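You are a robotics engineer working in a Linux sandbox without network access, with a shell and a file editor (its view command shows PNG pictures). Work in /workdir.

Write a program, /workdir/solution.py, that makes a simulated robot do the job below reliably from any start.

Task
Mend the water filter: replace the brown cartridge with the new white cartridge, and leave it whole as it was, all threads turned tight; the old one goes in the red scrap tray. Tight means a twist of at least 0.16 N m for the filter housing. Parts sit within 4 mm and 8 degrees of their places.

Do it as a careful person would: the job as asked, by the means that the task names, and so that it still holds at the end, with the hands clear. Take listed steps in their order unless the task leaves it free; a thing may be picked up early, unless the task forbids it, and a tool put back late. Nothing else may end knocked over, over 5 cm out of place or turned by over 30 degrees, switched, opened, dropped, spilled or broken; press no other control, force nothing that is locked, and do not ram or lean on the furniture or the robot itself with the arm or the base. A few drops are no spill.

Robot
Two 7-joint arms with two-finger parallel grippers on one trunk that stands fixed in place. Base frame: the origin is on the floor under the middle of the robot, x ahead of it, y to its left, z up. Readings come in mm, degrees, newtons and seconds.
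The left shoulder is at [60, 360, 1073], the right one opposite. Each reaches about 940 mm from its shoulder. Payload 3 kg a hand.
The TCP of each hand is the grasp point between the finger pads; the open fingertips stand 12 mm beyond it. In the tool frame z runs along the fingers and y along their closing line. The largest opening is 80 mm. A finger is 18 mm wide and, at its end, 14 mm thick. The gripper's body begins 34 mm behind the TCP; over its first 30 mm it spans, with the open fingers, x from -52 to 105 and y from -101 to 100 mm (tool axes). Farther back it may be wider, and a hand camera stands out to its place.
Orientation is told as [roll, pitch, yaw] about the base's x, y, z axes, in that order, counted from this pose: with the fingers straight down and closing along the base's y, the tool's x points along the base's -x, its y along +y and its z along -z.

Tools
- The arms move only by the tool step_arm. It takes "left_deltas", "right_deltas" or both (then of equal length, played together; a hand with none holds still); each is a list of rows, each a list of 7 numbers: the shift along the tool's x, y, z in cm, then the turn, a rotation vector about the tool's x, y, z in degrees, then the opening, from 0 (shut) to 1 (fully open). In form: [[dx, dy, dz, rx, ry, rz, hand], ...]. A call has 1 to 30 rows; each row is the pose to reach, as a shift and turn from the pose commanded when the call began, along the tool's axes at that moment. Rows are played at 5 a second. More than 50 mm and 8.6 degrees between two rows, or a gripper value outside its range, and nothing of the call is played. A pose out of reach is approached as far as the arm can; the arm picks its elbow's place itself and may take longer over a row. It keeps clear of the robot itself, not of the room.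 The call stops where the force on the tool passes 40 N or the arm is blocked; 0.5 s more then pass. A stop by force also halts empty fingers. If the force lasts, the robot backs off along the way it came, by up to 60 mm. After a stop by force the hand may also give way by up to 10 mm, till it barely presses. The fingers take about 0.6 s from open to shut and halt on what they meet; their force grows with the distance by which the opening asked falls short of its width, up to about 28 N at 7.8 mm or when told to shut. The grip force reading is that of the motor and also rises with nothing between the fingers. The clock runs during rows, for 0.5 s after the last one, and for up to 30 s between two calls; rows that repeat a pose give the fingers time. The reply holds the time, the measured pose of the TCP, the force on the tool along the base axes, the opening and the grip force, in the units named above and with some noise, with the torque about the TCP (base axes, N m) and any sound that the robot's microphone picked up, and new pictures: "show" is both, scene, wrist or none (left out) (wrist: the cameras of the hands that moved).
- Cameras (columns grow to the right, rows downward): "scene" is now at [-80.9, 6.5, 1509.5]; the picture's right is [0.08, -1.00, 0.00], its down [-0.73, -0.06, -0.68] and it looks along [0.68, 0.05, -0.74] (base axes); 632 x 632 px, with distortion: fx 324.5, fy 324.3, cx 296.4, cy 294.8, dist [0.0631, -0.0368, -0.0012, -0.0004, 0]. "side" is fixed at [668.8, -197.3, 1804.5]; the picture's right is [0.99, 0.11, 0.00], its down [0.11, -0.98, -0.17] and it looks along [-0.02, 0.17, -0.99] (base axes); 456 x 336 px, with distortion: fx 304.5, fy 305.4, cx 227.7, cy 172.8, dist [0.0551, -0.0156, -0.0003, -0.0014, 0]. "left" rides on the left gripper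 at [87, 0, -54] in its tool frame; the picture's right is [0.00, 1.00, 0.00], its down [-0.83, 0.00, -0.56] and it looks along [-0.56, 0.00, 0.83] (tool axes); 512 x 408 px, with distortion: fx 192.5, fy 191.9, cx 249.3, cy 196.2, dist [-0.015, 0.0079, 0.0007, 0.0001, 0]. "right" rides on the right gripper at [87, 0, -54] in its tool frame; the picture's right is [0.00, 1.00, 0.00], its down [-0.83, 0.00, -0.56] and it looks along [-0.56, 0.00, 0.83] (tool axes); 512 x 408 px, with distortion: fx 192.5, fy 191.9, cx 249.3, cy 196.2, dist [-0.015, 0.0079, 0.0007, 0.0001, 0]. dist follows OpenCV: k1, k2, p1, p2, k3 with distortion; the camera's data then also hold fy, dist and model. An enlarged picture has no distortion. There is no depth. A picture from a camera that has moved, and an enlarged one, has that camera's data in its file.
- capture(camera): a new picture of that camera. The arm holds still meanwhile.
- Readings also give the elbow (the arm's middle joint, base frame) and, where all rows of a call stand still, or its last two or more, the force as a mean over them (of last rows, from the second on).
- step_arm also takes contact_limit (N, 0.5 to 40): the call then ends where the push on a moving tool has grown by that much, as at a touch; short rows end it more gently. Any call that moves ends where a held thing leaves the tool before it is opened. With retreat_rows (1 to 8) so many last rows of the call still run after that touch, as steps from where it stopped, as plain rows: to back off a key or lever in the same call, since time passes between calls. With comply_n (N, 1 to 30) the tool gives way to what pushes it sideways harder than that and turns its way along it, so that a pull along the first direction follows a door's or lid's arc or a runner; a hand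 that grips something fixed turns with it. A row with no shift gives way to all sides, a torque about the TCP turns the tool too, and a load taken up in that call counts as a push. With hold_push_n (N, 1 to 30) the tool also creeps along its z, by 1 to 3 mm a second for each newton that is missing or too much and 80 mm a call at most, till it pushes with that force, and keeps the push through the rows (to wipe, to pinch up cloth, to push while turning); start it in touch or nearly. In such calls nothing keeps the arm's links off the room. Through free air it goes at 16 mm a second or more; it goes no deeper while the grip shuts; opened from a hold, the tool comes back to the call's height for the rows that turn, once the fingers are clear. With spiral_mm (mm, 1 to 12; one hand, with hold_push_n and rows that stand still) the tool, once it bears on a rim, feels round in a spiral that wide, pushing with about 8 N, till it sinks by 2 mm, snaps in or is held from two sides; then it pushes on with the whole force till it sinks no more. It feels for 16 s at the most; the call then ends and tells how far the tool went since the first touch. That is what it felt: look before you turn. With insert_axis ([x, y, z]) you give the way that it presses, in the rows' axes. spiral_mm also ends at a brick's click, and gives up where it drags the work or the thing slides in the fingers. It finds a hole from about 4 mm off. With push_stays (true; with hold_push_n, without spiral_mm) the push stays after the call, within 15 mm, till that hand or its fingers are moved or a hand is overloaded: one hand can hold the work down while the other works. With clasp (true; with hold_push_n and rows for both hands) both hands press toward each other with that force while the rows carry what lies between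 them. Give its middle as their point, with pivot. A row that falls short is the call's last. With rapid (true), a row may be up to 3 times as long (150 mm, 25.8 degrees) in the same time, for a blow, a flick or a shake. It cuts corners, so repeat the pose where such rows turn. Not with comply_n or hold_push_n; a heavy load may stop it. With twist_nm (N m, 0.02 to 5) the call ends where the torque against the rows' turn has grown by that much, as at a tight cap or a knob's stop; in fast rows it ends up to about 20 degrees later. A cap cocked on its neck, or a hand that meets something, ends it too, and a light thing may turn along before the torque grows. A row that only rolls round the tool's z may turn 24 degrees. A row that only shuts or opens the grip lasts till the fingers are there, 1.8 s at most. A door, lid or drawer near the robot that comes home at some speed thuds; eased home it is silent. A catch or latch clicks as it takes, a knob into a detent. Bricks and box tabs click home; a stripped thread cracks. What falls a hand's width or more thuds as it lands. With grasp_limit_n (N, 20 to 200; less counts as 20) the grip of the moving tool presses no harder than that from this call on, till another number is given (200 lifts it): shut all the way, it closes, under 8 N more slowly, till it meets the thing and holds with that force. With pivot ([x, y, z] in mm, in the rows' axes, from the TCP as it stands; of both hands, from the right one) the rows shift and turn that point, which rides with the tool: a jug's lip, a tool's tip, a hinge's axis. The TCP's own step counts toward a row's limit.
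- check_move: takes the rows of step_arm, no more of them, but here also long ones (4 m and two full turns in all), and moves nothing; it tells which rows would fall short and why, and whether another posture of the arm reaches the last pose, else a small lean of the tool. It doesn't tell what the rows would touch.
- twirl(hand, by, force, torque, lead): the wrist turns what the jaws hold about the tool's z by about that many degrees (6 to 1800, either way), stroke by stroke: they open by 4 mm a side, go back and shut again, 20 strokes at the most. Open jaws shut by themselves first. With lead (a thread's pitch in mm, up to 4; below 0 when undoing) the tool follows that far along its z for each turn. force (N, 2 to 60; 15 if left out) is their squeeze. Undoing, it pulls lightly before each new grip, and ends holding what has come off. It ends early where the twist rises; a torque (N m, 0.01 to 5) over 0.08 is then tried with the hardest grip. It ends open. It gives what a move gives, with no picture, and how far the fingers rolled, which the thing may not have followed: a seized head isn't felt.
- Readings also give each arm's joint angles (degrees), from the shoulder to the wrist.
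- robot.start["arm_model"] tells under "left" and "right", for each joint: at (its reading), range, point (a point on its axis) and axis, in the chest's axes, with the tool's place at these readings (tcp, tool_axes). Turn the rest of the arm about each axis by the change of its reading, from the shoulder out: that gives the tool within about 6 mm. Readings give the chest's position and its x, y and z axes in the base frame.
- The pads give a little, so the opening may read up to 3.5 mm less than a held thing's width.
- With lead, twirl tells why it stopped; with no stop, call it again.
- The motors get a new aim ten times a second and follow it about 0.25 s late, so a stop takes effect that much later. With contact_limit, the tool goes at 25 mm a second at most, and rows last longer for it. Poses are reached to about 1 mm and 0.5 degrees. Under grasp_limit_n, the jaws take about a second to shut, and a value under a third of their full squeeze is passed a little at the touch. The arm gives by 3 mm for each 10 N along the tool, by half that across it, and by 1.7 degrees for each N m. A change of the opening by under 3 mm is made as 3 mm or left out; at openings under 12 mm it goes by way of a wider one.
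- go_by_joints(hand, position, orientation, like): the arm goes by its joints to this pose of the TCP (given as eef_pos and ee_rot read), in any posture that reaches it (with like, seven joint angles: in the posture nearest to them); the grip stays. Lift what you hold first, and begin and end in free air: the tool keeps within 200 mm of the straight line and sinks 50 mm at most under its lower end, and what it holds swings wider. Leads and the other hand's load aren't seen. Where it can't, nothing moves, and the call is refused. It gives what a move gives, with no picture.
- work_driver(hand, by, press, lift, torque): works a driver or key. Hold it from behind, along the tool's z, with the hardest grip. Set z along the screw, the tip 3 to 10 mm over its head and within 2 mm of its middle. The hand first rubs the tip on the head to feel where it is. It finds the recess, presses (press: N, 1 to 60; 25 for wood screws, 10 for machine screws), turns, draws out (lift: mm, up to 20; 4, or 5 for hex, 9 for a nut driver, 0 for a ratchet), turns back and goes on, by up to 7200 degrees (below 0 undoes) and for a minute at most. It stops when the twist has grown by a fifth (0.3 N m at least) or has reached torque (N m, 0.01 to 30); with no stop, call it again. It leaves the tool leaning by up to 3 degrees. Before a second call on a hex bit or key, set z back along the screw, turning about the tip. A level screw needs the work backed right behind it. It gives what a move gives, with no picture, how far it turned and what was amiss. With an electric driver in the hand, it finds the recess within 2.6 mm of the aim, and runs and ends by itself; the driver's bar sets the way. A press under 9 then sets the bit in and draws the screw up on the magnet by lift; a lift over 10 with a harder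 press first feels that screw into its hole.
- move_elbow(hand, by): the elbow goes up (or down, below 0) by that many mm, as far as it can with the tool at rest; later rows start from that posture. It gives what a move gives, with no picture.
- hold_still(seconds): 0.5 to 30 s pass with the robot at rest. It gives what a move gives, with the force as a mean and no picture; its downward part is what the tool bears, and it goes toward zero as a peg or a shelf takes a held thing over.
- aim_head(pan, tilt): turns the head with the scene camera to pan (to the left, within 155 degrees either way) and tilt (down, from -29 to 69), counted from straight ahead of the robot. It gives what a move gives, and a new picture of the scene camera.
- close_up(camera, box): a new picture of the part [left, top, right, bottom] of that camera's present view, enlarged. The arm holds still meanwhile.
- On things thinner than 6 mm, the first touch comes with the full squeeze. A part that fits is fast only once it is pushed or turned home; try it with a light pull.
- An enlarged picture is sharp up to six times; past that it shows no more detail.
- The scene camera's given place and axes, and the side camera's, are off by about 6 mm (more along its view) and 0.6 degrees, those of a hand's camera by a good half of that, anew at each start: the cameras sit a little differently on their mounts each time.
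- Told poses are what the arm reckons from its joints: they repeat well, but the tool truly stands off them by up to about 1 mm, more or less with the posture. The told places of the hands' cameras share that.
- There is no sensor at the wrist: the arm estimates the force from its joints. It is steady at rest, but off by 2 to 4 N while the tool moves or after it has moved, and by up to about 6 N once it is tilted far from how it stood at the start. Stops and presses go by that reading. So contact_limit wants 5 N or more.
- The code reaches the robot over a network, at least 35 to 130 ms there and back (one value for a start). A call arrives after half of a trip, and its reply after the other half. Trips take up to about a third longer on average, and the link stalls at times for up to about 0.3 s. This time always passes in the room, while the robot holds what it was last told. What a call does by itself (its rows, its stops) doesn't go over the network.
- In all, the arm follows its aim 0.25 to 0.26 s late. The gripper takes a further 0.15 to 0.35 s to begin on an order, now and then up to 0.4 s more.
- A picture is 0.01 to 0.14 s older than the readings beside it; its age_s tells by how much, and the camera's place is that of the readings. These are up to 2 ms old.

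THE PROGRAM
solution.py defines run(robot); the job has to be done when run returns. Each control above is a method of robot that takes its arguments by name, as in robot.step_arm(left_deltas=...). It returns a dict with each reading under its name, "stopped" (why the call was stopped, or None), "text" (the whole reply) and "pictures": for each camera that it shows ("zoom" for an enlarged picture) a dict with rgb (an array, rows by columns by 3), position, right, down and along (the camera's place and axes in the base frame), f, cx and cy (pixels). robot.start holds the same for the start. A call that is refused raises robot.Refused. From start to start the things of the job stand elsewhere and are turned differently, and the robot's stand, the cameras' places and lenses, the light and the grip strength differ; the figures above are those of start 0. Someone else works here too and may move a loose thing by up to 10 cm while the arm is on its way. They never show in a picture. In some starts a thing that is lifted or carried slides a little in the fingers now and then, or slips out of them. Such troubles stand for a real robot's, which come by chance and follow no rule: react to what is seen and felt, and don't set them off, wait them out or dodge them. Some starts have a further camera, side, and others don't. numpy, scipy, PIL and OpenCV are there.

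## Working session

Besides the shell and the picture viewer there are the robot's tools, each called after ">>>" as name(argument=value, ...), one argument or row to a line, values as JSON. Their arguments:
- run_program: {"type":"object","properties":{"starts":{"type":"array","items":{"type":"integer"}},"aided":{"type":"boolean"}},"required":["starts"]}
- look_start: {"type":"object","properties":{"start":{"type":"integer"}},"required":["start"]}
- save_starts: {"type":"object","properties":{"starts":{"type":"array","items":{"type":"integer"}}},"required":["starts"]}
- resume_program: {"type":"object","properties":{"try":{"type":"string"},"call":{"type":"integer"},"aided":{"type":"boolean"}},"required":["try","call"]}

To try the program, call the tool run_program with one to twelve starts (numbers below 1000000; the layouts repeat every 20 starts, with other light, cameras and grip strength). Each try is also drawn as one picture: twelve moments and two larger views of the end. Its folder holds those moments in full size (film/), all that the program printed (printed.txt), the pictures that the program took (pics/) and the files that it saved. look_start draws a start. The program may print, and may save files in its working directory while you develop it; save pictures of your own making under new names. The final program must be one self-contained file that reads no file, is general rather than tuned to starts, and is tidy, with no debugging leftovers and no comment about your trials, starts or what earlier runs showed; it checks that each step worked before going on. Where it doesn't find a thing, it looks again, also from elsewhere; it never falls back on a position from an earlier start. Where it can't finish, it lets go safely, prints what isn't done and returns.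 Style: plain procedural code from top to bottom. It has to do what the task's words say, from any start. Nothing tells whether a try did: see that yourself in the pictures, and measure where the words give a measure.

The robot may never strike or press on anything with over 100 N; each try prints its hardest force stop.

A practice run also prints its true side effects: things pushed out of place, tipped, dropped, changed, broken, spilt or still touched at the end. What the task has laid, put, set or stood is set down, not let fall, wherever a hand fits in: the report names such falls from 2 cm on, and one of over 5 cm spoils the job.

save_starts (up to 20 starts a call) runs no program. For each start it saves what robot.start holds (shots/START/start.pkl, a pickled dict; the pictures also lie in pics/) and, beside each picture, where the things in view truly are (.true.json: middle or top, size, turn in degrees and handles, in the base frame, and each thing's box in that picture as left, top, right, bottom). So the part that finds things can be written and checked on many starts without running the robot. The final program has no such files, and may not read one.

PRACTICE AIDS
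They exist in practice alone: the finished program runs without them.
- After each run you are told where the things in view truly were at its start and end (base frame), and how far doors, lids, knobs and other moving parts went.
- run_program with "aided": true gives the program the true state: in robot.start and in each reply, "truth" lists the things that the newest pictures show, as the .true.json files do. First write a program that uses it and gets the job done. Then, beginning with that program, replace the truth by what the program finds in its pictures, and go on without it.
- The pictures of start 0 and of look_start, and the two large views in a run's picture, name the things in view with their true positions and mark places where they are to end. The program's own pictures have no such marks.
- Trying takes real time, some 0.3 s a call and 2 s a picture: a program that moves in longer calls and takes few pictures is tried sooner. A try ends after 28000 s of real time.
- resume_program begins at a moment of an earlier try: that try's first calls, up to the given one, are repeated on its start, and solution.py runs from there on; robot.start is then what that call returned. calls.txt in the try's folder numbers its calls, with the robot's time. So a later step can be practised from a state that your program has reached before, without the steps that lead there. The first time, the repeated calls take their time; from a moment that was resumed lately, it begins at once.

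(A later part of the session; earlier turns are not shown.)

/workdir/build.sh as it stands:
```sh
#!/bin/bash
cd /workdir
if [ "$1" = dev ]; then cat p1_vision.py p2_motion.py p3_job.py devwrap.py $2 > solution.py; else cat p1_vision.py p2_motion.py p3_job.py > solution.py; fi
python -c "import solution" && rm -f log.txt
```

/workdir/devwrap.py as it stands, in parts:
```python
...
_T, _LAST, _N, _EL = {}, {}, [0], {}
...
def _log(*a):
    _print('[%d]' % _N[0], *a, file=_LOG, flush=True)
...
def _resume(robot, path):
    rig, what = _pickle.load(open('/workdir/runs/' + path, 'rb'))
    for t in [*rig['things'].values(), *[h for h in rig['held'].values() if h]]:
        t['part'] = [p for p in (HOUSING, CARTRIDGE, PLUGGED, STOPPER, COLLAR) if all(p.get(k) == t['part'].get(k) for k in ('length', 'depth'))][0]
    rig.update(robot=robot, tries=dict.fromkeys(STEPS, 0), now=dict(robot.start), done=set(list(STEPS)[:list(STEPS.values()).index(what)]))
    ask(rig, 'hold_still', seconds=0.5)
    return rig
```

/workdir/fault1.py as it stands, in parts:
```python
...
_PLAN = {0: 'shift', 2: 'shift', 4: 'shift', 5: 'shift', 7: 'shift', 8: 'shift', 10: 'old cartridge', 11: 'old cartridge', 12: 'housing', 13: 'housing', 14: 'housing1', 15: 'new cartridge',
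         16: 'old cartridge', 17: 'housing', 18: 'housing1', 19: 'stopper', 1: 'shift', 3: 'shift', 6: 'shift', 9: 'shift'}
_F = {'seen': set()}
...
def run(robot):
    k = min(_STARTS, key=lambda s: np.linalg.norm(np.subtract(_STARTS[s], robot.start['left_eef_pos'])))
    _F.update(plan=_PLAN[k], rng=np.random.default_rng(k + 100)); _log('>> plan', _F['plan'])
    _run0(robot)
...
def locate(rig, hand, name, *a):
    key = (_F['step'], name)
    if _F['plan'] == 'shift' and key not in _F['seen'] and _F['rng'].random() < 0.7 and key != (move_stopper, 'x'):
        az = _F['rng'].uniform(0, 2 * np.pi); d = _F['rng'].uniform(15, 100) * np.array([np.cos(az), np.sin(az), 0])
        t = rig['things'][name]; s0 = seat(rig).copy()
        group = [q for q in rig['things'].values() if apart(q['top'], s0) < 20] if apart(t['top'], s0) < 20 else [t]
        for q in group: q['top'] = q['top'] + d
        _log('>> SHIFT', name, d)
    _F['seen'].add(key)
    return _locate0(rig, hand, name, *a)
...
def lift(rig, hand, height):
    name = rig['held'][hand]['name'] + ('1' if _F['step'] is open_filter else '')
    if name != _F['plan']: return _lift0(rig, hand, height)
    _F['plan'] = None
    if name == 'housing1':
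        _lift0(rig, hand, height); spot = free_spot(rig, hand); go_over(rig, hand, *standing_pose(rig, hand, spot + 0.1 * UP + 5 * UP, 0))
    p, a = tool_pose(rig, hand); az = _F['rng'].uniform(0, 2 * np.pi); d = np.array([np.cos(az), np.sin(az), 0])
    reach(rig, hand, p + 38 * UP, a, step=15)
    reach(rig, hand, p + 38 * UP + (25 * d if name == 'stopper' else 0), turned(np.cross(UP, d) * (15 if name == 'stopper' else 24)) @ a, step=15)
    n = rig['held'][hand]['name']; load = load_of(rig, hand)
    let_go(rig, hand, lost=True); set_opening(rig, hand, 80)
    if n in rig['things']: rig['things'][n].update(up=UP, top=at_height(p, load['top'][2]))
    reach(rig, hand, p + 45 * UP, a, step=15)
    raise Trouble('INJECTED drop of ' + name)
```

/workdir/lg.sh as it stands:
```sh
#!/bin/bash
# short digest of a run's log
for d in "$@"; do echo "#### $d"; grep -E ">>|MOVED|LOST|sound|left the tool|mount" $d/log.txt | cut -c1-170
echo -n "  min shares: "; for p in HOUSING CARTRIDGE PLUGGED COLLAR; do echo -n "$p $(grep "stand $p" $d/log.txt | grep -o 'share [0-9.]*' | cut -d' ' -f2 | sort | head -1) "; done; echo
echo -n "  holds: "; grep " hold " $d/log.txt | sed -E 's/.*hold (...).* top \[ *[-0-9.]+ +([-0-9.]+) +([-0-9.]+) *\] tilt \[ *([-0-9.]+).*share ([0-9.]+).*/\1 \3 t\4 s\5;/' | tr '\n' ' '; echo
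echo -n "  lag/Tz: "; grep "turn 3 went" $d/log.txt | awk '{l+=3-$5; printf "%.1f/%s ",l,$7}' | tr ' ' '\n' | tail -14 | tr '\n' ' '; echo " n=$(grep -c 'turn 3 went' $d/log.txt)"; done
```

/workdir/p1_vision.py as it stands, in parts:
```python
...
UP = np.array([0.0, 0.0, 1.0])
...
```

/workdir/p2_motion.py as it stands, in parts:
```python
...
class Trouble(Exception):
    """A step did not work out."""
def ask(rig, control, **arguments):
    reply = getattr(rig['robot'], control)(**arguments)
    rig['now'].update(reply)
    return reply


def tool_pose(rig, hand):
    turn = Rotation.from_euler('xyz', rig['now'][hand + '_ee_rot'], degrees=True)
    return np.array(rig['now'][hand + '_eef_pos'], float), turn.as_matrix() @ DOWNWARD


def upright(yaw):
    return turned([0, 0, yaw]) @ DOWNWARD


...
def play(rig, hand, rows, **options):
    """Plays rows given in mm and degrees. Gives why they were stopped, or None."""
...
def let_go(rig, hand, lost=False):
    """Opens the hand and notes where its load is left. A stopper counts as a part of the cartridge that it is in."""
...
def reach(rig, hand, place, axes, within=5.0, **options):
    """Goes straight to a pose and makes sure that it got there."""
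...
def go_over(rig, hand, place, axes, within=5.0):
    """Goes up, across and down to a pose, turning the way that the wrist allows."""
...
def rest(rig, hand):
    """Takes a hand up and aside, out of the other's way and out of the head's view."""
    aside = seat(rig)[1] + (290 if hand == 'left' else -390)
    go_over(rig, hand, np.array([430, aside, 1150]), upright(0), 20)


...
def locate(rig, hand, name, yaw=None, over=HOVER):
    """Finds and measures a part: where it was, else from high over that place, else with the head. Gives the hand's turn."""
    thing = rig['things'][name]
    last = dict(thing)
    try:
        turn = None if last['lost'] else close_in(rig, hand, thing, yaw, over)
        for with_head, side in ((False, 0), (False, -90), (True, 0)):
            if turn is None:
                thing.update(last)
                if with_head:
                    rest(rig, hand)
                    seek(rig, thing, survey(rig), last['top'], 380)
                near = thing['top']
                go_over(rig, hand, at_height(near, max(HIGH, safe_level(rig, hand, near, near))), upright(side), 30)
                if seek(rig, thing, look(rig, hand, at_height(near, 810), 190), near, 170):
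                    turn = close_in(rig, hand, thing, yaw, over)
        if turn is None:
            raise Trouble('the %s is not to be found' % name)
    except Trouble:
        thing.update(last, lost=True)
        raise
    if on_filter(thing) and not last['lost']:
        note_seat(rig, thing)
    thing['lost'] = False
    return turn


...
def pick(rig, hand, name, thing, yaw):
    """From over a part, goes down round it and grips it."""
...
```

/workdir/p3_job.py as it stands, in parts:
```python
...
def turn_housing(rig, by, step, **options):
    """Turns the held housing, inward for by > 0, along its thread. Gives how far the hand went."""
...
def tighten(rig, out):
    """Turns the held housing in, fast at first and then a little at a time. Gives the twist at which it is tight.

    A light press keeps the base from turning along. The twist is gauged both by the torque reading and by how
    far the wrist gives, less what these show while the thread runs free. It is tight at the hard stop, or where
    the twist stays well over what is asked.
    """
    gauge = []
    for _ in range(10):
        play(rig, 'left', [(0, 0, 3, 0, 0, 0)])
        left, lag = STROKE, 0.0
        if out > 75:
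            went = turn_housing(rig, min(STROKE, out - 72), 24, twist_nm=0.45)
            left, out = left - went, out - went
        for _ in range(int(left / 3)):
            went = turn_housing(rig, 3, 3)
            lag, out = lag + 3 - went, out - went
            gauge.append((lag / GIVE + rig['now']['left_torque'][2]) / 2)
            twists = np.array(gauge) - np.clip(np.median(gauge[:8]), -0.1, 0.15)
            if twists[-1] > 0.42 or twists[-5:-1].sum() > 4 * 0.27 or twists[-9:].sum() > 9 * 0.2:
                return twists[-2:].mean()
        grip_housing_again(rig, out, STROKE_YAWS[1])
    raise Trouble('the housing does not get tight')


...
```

```bash
cd /workdir; ./lg.sh runs/020_start* | grep -E "####|lag|LOST|MOVED|sound" | cut -c1-200; for d in runs/020_start*; do echo -n "$d "; grep elbow $d/log.txt | awk '{printf "%s/%s ",$3,$4}'; echo; done
```

```text
#### runs/020_start40
  lag/Tz: 0.1/0.02 0.2/-0.04 -0.0/0.05 -0.0/-0.02 -0.1/0.04 0.3/-0.01 0.4/0.14 0.3/0.09 0.2/0.23 0.6/0.18 0.4/0.44 0.7/0.32 0.7/0.38 0.7/0.42  n=25
#### runs/020_start41
  lag/Tz: -0.0/-0.06 0.1/-0.01 0.1/0.02 -0.0/-0.02 0.1/0.13 -0.0/0.01 0.1/0.06 0.2/0.10 0.3/0.19 0.3/0.18 0.3/0.22 0.6/0.25 0.4/0.23 0.6/0.29  n=24
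#### runs/020_start42
  lag/Tz: 0.1/0.17 0.3/0.15 0.2/0.02 0.1/0.10 0.1/0.17 0.4/0.36 0.3/0.32 0.4/0.32 0.3/0.37 0.5/0.41 0.7/0.38 0.7/0.35 0.7/0.41 1.6/1.01  n=25
#### runs/020_start43
  lag/Tz: 0.1/0.00 0.1/-0.03 0.2/-0.05 0.2/0.05 0.2/-0.02 0.2/0.02 0.3/0.01 0.1/0.06 0.2/0.17 0.4/0.27 0.3/0.07 0.6/0.24 0.5/0.32 0.5/0.26  n=25
#### runs/020_start44
  lag/Tz: -0.2/0.20 0.1/0.11 -0.1/0.10 -0.3/0.12 -0.0/0.14 -0.0/0.20 0.1/0.27 -0.0/0.17 0.1/0.37 0.1/0.31 0.2/0.33 0.4/0.33 0.2/0.36 0.4/0.29  n=25
#### runs/020_start45
  lag/Tz: 0.4/-0.03 0.3/-0.04 0.3/-0.08 0.3/-0.03 0.3/-0.15 0.4/0.04 0.2/0.01 0.4/0.08 0.5/0.14 0.5/0.01 0.9/0.19 0.9/0.22 0.6/0.26 1.4/0.59  n=26
#### runs/020_start46
  lag/Tz: -0.1/-0.04 0.1/-0.15 0.1/-0.04 -0.0/-0.08 -0.1/0.06 0.1/0.05 0.3/0.00 0.4/0.03 0.3/0.22 0.3/0.25 0.3/0.17 0.6/0.20 0.6/0.19 0.7/0.19  n=25
#### runs/020_start47
  lag/Tz: 0.3/0.05 0.1/0.10 0.1/-0.06 0.2/-0.06 0.1/0.05 0.4/0.09 0.4/0.19 0.3/0.04 0.6/0.15 0.6/0.26 0.5/0.22 0.7/0.29 0.9/0.39 1.0/0.59  n=26
#### runs/020_start48
  lag/Tz: -0.0/0.05 -0.1/0.07 0.1/-0.07 0.1/0.02 0.1/0.04 -0.0/0.06 0.1/0.07 0.1/0.24 0.2/0.18 0.5/0.25 0.7/0.21 0.6/0.26 0.7/0.28 0.7/0.35  n=25
#### runs/020_start49
  lag/Tz: 0.1/-0.11 -0.0/-0.04 -0.0/0.03 0.1/-0.17 0.1/-0.17 0.2/-0.02 0.2/-0.21 0.1/0.06 0.3/-0.04 0.6/0.07 0.4/-0.06 0.5/0.08 0.7/0.12 0.7/0.12  n=25
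#### runs/020_start50
  lag/Tz: 0.1/0.00 0.1/0.03 -0.0/0.10 -0.0/0.10 -0.0/-0.01 0.1/0.01 -0.0/0.04 0.3/0.11 0.3/0.09 0.5/0.16 0.6/0.15 0.6/0.19 0.3/0.23 0.6/0.28  n=23
#### runs/020_start51
[146]   let go new cartridge 199.7 foot [710.1 205.6 814.1] [0.5, -0.8, -0.6] LOST
[150]   LOST state [('white car', [712.0, 206.0, 811.0], 0), ('cartridge', [712.0, 206.0, 872.0], 0), ('filter ho', [714.0, 357.0, 820.0], 0), ('brown car', [700.0, -303.
  lag/Tz: -0.1/0.09 0.0/-0.01 -0.2/-0.08 0.1/0.00 0.1/0.03 0.4/0.06 0.1/0.11 0.4/0.15 0.3/0.16 0.4/0.23 0.5/0.07 0.3/0.20 0.4/0.14 0.6/0.21  n=25
runs/020_start40 353.7/372.1 371.0/372.1 363.0/372.1 403.3/372.1 321.0/360.0 369.7/360.0 294.0/360.0 375.1/360.0 
runs/020_start41 327.8/368.0 299.9/368.2 318.0/366.9 372.2/366.9 319.0/353.1 304.0/353.1 269.1/353.1 380.1/353.1 
runs/020_start42 340.0/365.0 283.0/365.0 301.0/365.0 379.9/365.0 302.0/348.2 285.9/348.1 234.9/348.2 385.2/348.1 
runs/020_start43 348.0/371.9 314.9/371.9 339.0/371.9 359.9/371.9 340.1/358.0 315.9/358.0 292.1/358.0 373.9/358.0 
runs/020_start44 336.1/365.9 298.0/365.9 336.0/365.9 383.0/369.0 335.9/369.0 302.9/369.1 294.0/369.0 375.1/368.0 
runs/020_start45 354.1/372.0 336.1/372.0 345.0/372.0 369.0/372.0 345.0/365.0 336.0/365.0 318.1/365.0 364.0/365.0 
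runs/020_start46 361.9/382.1 368.0/382.3 346.1/382.3 385.1/382.3 347.0/369.8 357.9/369.8 308.9/369.8 370.1/369.9 
runs/020_start47 354.0/388.1 386.1/388.1 336.9/388.1 413.1/388.1 337.0/378.0 386.9/378.0 331.1/378.0 362.2/378.0 
runs/020_start48 351.9/376.9 342.9/375.6 338.1/375.6 378.0/375.6 339.1/368.8 339.9/368.8 306.0/368.8 372.1/368.9 
runs/020_start49 351.8/373.1 315.1/373.0 346.0/373.0 374.9/373.0 347.0/361.2 316.0/360.9 314.0/360.9 367.9/360.9 
runs/020_start50 325.2/367.1 308.9/367.0 350.9/367.0 391.1/367.1 346.7/366.0 312.1/366.0 293.0/366.0 378.0/366.0 
runs/020_start51 339.0/365.1 353.0/365.0 350.9/365.0 382.0/365.0 308.1/349.0 315.9/349.0 357.1/349.0 275.0/350.1 378.1/350.1 
```

```bash
cd /workdir && ls runs/019_start14/*.pkl | tr '\n' ' '; cat > x_el.py <<'EOF'

def run(robot):
    rig = _resume(robot, '019_start14/rig_103.pkl')
    def say(w): _log(w, rig['now']['left_elbow'], rig['now']['left_joint angles'], rig['now']['left_eef_pos'], rig['now']['time'])
    say('start')
    for i in range(3):
        r = ask(rig, 'move_elbow', hand='left', by=100); say('elbow up'); _log(r['text'][:200])
        rest(rig, 'left'); say('rest')
        for yaw in (0, -90):
            go_over(rig, 'left', np.array([650, 190, 1030.]), upright(yaw)); say('yaw %d' % yaw)
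EOF
./build.sh dev x_el.py
```

```text
runs/019_start14/rig_000.pkl runs/019_start14/rig_013.pkl runs/019_start14/rig_078.pkl runs/019_start14/rig_087.pkl runs/019_start14/rig_095.pkl runs/019_start14/rig_103.pkl runs/019_start14/rig_108.pkl runs/019_start14/rig_113.pkl runs/019_start14/rig_118.pkl runs/019_start14/rig_123.pkl runs/019_start14/rig_128.pkl runs/019_start14/rig_133.pkl runs/019_start14/rig_138.pkl runs/019_start14/rig_143.pkl runs/019_start14/rig_148.pkl runs/019_start14/rig_153.pkl runs/019_start14/rig_158.pkl 
```

>>> resume_program(
  try="019_start14",
  call=107,
  aided=true,
)

```text
start 14: the program ran to its end; ended at 197 s after 13 calls; force stops 0; side effects: filter housing on the floor; picture: runs/021_start14/film.png
truly, at the start (base frame, mm): water filter base middle [731.0, 12.0, 815.0], turned -78.0 degrees; white cartridge middle [757.0, 330.0, 811.0], turned -87.0 degrees; cartridge stopper middle [713.0, 54.0, 899.0], turned -78.0 degrees; filter housing middle [713.0, 54.0, 852.0], turned -78.0 degrees; brown cartridge middle [713.0, 54.0, 838.0], turned -78.0 degrees; filter scrap top [705.0, -242.0, 754.0], turned -69.0 degrees; red scrap tray middle [705.0, -242.0, 767.0], turned -69.0 degrees; teal tray middle [757.0, 330.0, 756.0], turned -87.0 degrees
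truly, at the end (base frame, mm): water filter base middle [731.0, 12.0, 815.0], turned -78.0 degrees; white cartridge middle [757.0, 330.0, 811.0], turned -87.0 degrees; cartridge stopper middle [714.0, 54.0, 899.0], turned -78.0 degrees; filter housing middle [469.0, 176.0, 30.0], turned -78.0 degrees; brown cartridge middle [714.0, 54.0, 838.0], turned -78.0 degrees; filter scrap top [705.0, -242.0, 754.0], turned -69.0 degrees; teal tray middle [757.0, 330.0, 756.0], turned -87.0 degrees
```

```bash
cd /workdir && cut -c1-220 runs/021_start14/log.txt | grep -v "^[a-z]"
```

```text
[1] start [235.1, 421.0, 1342.1] [-43.6, 26.6, 68.5, 108.8, -27.9, 63.5, -54.4] [635.1, 180.3, 1030.6] 165.2
[2] elbow up [202.0, 335.9, 1366.1] [-1.6, 12.0, 20.2, 110.0, -4.9, 58.5, -69.5] [635.0, 180.2, 1030.3] 167.2
[2] time: 167.2
[3] rest [-50.0, 319.9, 1378.2] [-11.9, -35.1, 11.8, 139.7, 7.2, 75.0, -3.7] [429.5, 342.9, 1149.9] 170.4
[4] yaw 0 [215.0, 342.9, 1359.7] [-6.1, 14.6, 24.1, 107.0, -7.3, 59.8, 20.7] [649.7, 189.4, 1030.1] 173.0
[5] yaw -90 [218.0, 354.1, 1358.9] [-14.3, 15.6, 32.8, 107.2, -9.4, 59.7, -67.7] [649.7, 190.1, 1030.0] 176.1
[6] elbow up [218.0, 354.1, 1358.9] [-14.3, 15.6, 32.8, 107.3, -9.4, 59.7, -67.7] [649.7, 190.0, 1030.0] 177.1
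[6] time: 177.1
[7] rest [-44.0, 266.0, 1368.2] [-28.1, -38.2, 24.6, 139.2, 15.5, 76.9, -12.0] [430.0, 343.2, 1150.6] 180.1
[8] yaw 0 [226.0, 369.0, 1354.0] [-22.5, 18.2, 42.4, 106.3, -14.2, 61.2, 25.4] [650.7, 189.8, 1028.6] 183.0
[9] yaw -90 [233.9, 400.1, 1346.0] [-35.9, 23.2, 58.1, 106.6, -22.2, 62.4, -59.5] [649.7, 189.7, 1029.6] 186.1
[10] elbow up [214.1, 341.9, 1359.9] [-5.1, 14.4, 22.9, 107.3, -6.5, 59.5, -69.7] [650.0, 189.4, 1029.9] 187.8
[10] time: 187.8
[11] rest [-51.0, 312.0, 1376.0] [-14.3, -35.8, 13.7, 140.1, 8.3, 74.8, -5.0] [429.0, 343.6, 1149.3] 190.9
[12] yaw 0 [216.2, 346.0, 1358.9] [-8.5, 14.9, 26.8, 106.9, -7.9, 60.2, 21.0] [648.9, 188.6, 1030.5] 193.5
[13] yaw -90 [222.1, 362.0, 1357.0] [-19.0, 16.8, 38.1, 106.9, -11.5, 60.3, -66.5] [650.4, 189.9, 1029.3] 196.5
```

```bash
cd /workdir && for d in runs/020_start*; do echo -n "${d: -2} "; grep elbow $d/log.txt | sed -E 's/.*\[ *([-0-9]+)\. +([-0-9]+)\. +([-0-9]+)\..*/\1,\3/' | tr '\n' ' '; echo; done
```

```text
40 11,23 9,-15 17,-10 17,-8 31,-0 28,3 21,11 8,-0 
41 16,17 24,1 9,2 7,1 25,3 24,4 23,7 10,-1 
42 22,17 31,2 15,2 15,3 30,3 30,4 28,7 16,1 
43 11,18 20,0 4,3 1,1 23,3 22,3 20,7 5,-2 
44 17,22 16,-0 13,-2 13,-0 28,11 27,11 24,15 10,2 
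45 8,20 20,-2 6,-2 2,-4 22,2 20,4 15,10 0,-2 
46 13,20 26,-6 11,-9 9,-5 27,4 25,7 18,13 4,-2 
47 5,17 9,-24 17,-17 13,-19 30,-9 27,-5 13,9 -4,-6 
48 10,21 24,-2 9,-4 7,-3 26,4 24,5 19,11 5,-1 
49 9,20 10,-1 6,-4 5,-3 23,5 22,6 18,11 3,-2 
50 23,22 20,-2 17,-5 16,-3 30,16 28,18 26,20 11,2 
51 16,18 4,-4 13,-0 11,-1 12,1 25,4 24,6 22,8 10,-0 
```

```bash
cd /workdir && python - <<'EOF'
p2=open('p2_motion.py').read(); p3=open('p3_job.py').read()
def rep(s,a,b):
    assert s.count(a)==1,(s.count(a),a); return s.replace(a,b)
p2=rep(p2,"""                if with_head:
                    rest(rig, hand)
""","""                if with_head:
                    ask(rig, 'move_elbow', hand=hand, by=100)
                    rest(rig, hand)
""")
p3=rep(p3,"if twists[-1] > 0.42 or twists[-5:-1].sum() > 4 * 0.27 or twists[-9:].sum() > 9 * 0.2:","if twists[-2:].min() > 0.38 or twists[-7:-3].sum() > 4 * 0.26 or twists[-12:].sum() > 12 * 0.2:")
open('p2_motion.py','w').write(p2); open('p3_job.py','w').write(p3)
EOF
ls runs/020_start42/*.pkl | tail -1; N=$(ls runs/020_start42/*.pkl | tail -1 | sed -E 's/.*rig_([0-9]+).pkl/\1/'); cat > x_strip.py <<EOF

def run(robot):
    rig = _resume(robot, '020_start42/rig_$N.pkl')
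    yaw = locate(rig, 'left', 'housing', 30)
    _log(_T['filter housing']['yaw'], _T['water filter base']['yaw'])
    for press in (3, 3, 8):
        pick(rig, 'left', 'housing', rig['things']['housing'], 30)
        play(rig, 'left', [(0, 0, press, 0, 0, 0)])
        for i in range(6): turn_housing(rig, 3, 3)
        let_go(rig, 'left')
        locate(rig, 'left', 'housing', 30)
        _log('press', press, _T['filter housing']['yaw'], _T['water filter base']['yaw'], _T['water filter base']['centre'])
EOF
./build.sh dev x_strip.py
```

```text
runs/020_start42/rig_266.pkl
```

>>> resume_program(
  try="020_start42",
  call=266,
  aided=true,
)

```text
start 42: the program ran to its end; ended at 394 s after 48 calls; force stops 0; side effects: none; picture: runs/022_start42/film.png
truly, at the start (base frame, mm): water filter base middle [676.0, -76.0, 815.0], turned -156.0 degrees; white cartridge middle [696.0, 169.0, 811.0], turned -78.0 degrees; cartridge stopper middle [713.0, -50.0, 899.0], turned -156.0 degrees; filter housing middle [713.0, -50.0, 852.0], turned -156.0 degrees; brown cartridge middle [713.0, -50.0, 838.0], turned -156.0 degrees; filter scrap top [671.0, -323.0, 754.0], turned -66.0 degrees; red scrap tray middle [671.0, -323.0, 767.0], turned -66.0 degrees; teal tray middle [696.0, 169.0, 756.0], turned -78.0 degrees; water filter leaflet middle [963.0, -244.0, 883.0], turned -94.0 degrees
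truly, at the end (base frame, mm): water filter base middle [670.0, -72.0, 815.0], turned -164.0 degrees; white cartridge middle [711.0, -51.0, 838.0], turned -70.0 degrees; cartridge stopper middle [711.0, -51.0, 899.0], turned -163.0 degrees; filter housing middle [711.0, -52.0, 852.0], turned -73.0 degrees; brown cartridge middle [668.0, -324.0, 811.0], turned -156.0 degrees; filter scrap top [671.0, -323.0, 754.0], turned -66.0 degrees; teal tray middle [696.0, 169.0, 756.0], turned -78.0 degrees; water filter leaflet middle [963.0, -244.0, 883.0], turned -94.0 degrees; red scrap tray middle [671.0, -323.0, 767.0], turned -66.0 degrees
```

```bash
cd /workdir && grep -vE "stand|measure" runs/022_start42/log.txt | cut -c1-200
```

```text
[3] -66.0 -157.0
[8]   grip housing 354.0 55.8 [713.6, -48.0, 897.8] [-0.5, 1.4, 1.9]
[10]   turn 3 went 1.3 Tz 1.02 [-1.3, 2.2, 7.5]
[11]   turn 3 went 3.7 Tz 0.54 [4.3, -1.1, 6.9]
[12]   turn 3 went 2.3 Tz 0.92 [4.8, -2.8, 6.1]
[13]   turn 3 went 2.6 Tz 1.09 [-0.4, -0.1, 5.6]
[14]   turn 3 went 2.9 Tz 1.13 [1.5, -0.5, 5.5]
[15]   turn 3 went 3.1 Tz 0.98 [3.5, 0.1, 3.7]
[19]   MOVED 363.4 water filter base [676. -73. 815.] [673. -72. 815.] tilt 0 yaw -160.0
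[19] press 3 -69.0 -160.0 [673.0, -72.0, 815.0]
[22]   grip housing 369.0 55.9 [712.8, -48.4, 898.1] [0.1, -0.7, 0.5]
[24]   turn 3 went 1.8 Tz 0.81 [-2.2, -0.1, 6.0]
[25]   turn 3 went 2.9 Tz 0.81 [-2.0, -0.7, 6.2]
[26]   turn 3 went 3.2 Tz 0.56 [1.9, -2.5, 6.1]
[27]   turn 3 went 2.4 Tz 0.86 [-1.6, -1.1, 6.3]
[28]   turn 3 went 3.0 Tz 0.95 [-0.5, -1.4, 7.3]
[29]   turn 3 went 3.4 Tz 0.89 [0.9, -0.6, 5.2]
[33] press 3 -70.0 -161.0 [673.0, -71.0, 815.0]
[36]   grip housing 384.0 56.0 [713.2, -48.0, 898.1] [-1.3, 0.8, 1.9]
[38]   turn 3 went 1.8 Tz 0.73 [-4.6, 4.3, 12.4]
[39]   turn 3 went 3.0 Tz 0.63 [3.3, 0.1, 9.7]
[40]   turn 3 went 3.2 Tz 0.53 [3.8, 1.6, 10.1]
[41]   turn 3 went 3.0 Tz 0.53 [6.5, -1.1, 8.4]
[42]   turn 3 went 2.5 Tz 0.91 [7.2, -3.7, 8.7]
[43]   turn 3 went 2.6 Tz 1.04 [5.7, -4.1, 9.7]
[48]   MOVED 394.2 water filter base [673. -71. 815.] [670. -72. 815.] tilt 0 yaw -164.0
[48]   MOVED 394.2 white cartridge [713. -48. 838.] [711. -51. 838.] tilt 0 yaw -70.0
[48]   MOVED 394.2 cartridge stopper [713. -48. 899.] [711. -51. 899.] tilt 0 yaw -163.0
[48] press 8 -73.0 -164.0 [670.0, -72.0, 815.0]
```

```bash
cd /workdir; for d in runs/020_start* runs/019_start{0,4,5,7,8,11,12}; do echo -n "${d: -2}"; ./lg.sh $d | grep -E "holds" | sed -E 's/ t[-0-9.]+ s([0-9.]+);/;/g' | cut -c1-200; done; ./lg.sh runs/020_start* | grep "min shares" | sort | head -4;  grep -h "measure False" runs/020*/log.txt | wc -l; grep -h "search " runs/020*/log.txt | awk '{print $3,$NF}' | sort | awk '{a[$1]=a[$1]" "$2} END{for(k in a) print k,a[k]}'
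```

```text
40  holds: HOU -22.9; HOU -23.4; STO -0.5; STO 2.2; CAR -27.1; CAR -26.9; PLU -10.9; PLU -10.8; HOU -23.2; HOU -22.2; 
41  holds: HOU -23.5; HOU -22.5; STO -1.3; STO -0.6; CAR -27.; CAR -26.8; PLU -10.1; PLU -10.2; HOU -24.6; HOU -23.1; 
42  holds: HOU -24.2; HOU -24.; STO -1.5; STO -1.1; CAR -26.3; CAR -26.3; PLU -11.2; PLU -11.; HOU -23.4; HOU -23.9; 
43  holds: HOU -23.; HOU -23.4; STO -0.6; STO -0.3; CAR -27.1; CAR -26.4; PLU -9.7; PLU -8.9; HOU -23.8; HOU -23.1; 
44  holds: HOU -23.3; HOU -23.5; STO -0.; STO -0.3; CAR 4.; CAR 3.6; CAR 4.9; PLU -10.7; PLU -10.1; HOU -23.5; HOU -23.9; 
45  holds: HOU -23.3; HOU -23.2; STO -1.1; STO 1.8; CAR -26.7; CAR -27.; PLU -10.6; PLU -10.5; HOU -23.1; HOU -22.7; 
46  holds: HOU -23.1; HOU -23.; STO -0.4; STO -0.1; CAR -27.3; CAR -27.; PLU -10.7; PLU -10.5; HOU -23.6; HOU -23.7; 
47  holds: HOU -23.3; HOU -23.6; STO 0.1; STO 0.; CAR -27.2; CAR -26.6; PLU -10.4; PLU -10.3; HOU -24.; HOU -23.6; 
48  holds: HOU -23.2; HOU -22.6; STO -1.8; STO -1.6; CAR -26.6; CAR -26.8; PLU -11.; PLU -10.5; HOU -23.5; HOU -21.8; 
49  holds: HOU -23.3; HOU -23.8; STO -1.4; STO -0.5; CAR -27.3; CAR -26.7; PLU -10.5; PLU -9.6; HOU -25.1; HOU -25.7; 
50  holds: HOU -23.; HOU -23.5; STO -0.5; STO -0.9; CAR -27.7; CAR -28.; PLU -11.5; PLU -11.1; HOU -24.1; HOU -24.2; 
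51  holds: HOU -22.6; HOU -23.3; STO -0.4; STO -0.6; CAR -26.5; CAR -26.3; PLU -11.1; PLU -10.4; HOU -23.3; HOU -23.; 
t0  holds: HOU -23.7; HOU -24.1; STO -1.1; STO -1.4; CAR -26.8; CAR -26.5; PLU -10.9; PLU -10.9; HOU -23.7; HOU -23.2; 
t4  holds: HOU -23.3; HOU -23.1; STO -0.7; STO -0.8; CAR -27.1; CAR -26.6; PLU -11.; PLU -10.8; HOU -24.1; HOU -23.4; 
t5  holds: HOU -23.9; HOU -23.6; STO -1.1; STO -0.3; CAR -26.7; CAR -26.9; PLU -10.3; PLU -9.2; HOU -22.5; HOU -22.9; 
t7  holds: HOU -22.8; HOU -23.3; STO -0.6; STO -0.4; CAR -4.6; CAR -4.8; CAR -4.5; PLU -11.8; PLU -11.2; HOU -23.6; HOU -22.6; 
t8  holds: HOU -23.5; HOU -23.5; STO -0.6; STO -0.6; CAR -26.6; CAR -26.4; PLU -11.; PLU -10.8; HOU -23.6; HOU -24.; 
11  holds: HOU -23.6; HOU -23.4; STO -1.4; STO -0.8; CAR -28.2; CAR -27.3; PLU -9.9; PLU -9.8; HOU -25.; HOU -24.4; 
12  holds: HOU -23.7; HOU -23.; STO -0.4; STO -1.1; CAR -28.1; CAR -27.5; PLU -11.; PLU -11.3; HOU -23.7; HOU -23.8; 
  min shares: HOUSING 0.31 CARTRIDGE 0.61 PLUGGED 0.42 COLLAR 0.78 
  min shares: HOUSING 0.73 CARTRIDGE 0.64 PLUGGED 0.41 COLLAR 0.92 
  min shares: HOUSING 0.76 CARTRIDGE 0.59 PLUGGED 0.42 COLLAR 0.79 
  min shares: HOUSING 0.79 CARTRIDGE 0.55 PLUGGED 0.43 COLLAR 0.83 
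0
HOUSING  0.38 0.39 0.42 0.43 0.46 0.46 0.49 0.49 0.52 0.52 0.54 0.57
CARTRIDGE  0.52 0.52 0.53 0.55 0.55 0.55 0.55 0.55 0.56 0.56 0.58 0.58 0.58 0.59 0.59 0.59 0.60 0.60 0.60 0.61 0.61 0.62 0.62 0.63
```

```bash
cd /workdir && grep -H "stand HOUSING" runs/020*/log.txt | grep -E "share 0\.[0-6]" | cut -c1-170; grep -h "measure" runs/020*/log.txt | sed -E 's/.*measure (\w+) (\w+).*lean ([0-9]+) err \[ *([-0-9.]+) +([-0-9.]+).*/\2 \3 \4 \5/' | awk '{e=sqrt($3*$3+$4*$4); if(e>m[$1])m[$1]=e; if($2>l[$1])l[$1]=$2; n[$1]++} END{for(k in m) print k,n[k],"maxerr",m[k],"maxlean",l[k]}'; grep -h "stand" runs/020*/log.txt | awk '{for(i=1;i<=NF;i++) if($i=="score") print $3,$(i+1)}' | sort | awk '{if(c[$1]++<6) printf "%s %s; ",$1,$2}'; echo; grep -c "stop " runs/020*/log.txt | tr '\n' ' '
```

```text
runs/020_start42/log.txt:[5]   stand HOUSING [705.4 -56.  925.9] d [-8.6 14.5  3.9] share 0.31 score 0.07 err [-7.6 -6. ]
HOUSING 82 maxerr 6.74685 maxlean 
CARTRIDGE 49 maxerr 5.14782 maxlean 
PLUGGED 49 maxerr 3.08058 maxlean 
COLLAR 36 maxerr 4.34166 maxlean 
CARTRIDGE 0.17; CARTRIDGE 0.17; CARTRIDGE 0.18; CARTRIDGE 0.19; CARTRIDGE 0.19; CARTRIDGE 0.20; COLLAR 0.71; COLLAR 0.71; COLLAR 0.74; COLLAR 0.75; COLLAR 0.75; COLLAR 0.75; HOUSING 0.07; HOUSING 0.42; HOUSING 0.43; HOUSING 0.43; HOUSING 0.43; HOUSING 0.43; PLUGGED 0.20; PLUGGED 0.21; PLUGGED 0.21; PLUGGED 0.22; PLUGGED 0.22; PLUGGED 0.23; 
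runs/020_start40/log.txt:5 runs/020_start41/log.txt:5 runs/020_start42/log.txt:5 runs/020_start43/log.txt:5 runs/020_start44/log.txt:5 runs/020_start45/log.txt:5 runs/020_start46/log.txt:5 runs/020_start47/log.txt:5 runs/020_start48/log.txt:5 runs/020_start49/log.txt:5 runs/020_start50/log.txt:5 runs/020_start51/log.txt:6 
```

```bash
cd /workdir && python - <<'EOF'
s=open('fault1.py').read()
a=s.index('_PLAN ='); b=s.index('_F = {')
s=s[:a]+"""_PLAN = {0: ('housing1', 25), 3: ('housing1', 45), 4: ('housing', 30), 5: ('old cartridge', 30), 7: ('old cartridge', 40), 8: ('stopper', 10), 10: ('stopper', 22), 11: ('stopper', 35),
         2: ('shift', 0), 12: ('old cartridge', None), 16: ('old cartridge', None), 17: ('housing', None)}
"""+s[b:]
s=s.replace("_F.update(plan=_PLAN[k], rng=np.random.default_rng(k + 100)); _log('>> plan', _F['plan'])","_F.update(plan=_PLAN[k][0], h=_PLAN[k][1], rng=np.random.default_rng(k + 200)); _log('>> plan', _PLAN[k])")
s=s.replace("and _F['rng'].random() < 0.7 and key != (move_stopper, 'x')","and name == 'collar'").replace("uniform(15, 100)","uniform(70, 100)")
s=s.replace("""    _F['plan'] = None
""","""    _F['plan'] = None
    if _F['h']:
        p, a = tool_pose(rig, hand); reach(rig, hand, p + _F['h'] * UP, a, step=15); let_go(rig, hand, lost=True)
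        raise Trouble('INJECTED drop of ' + name)
""")
open('fault2.py','w').write(s)
EOF
./build.sh dev fault2.py
```

```text
(no output)
```

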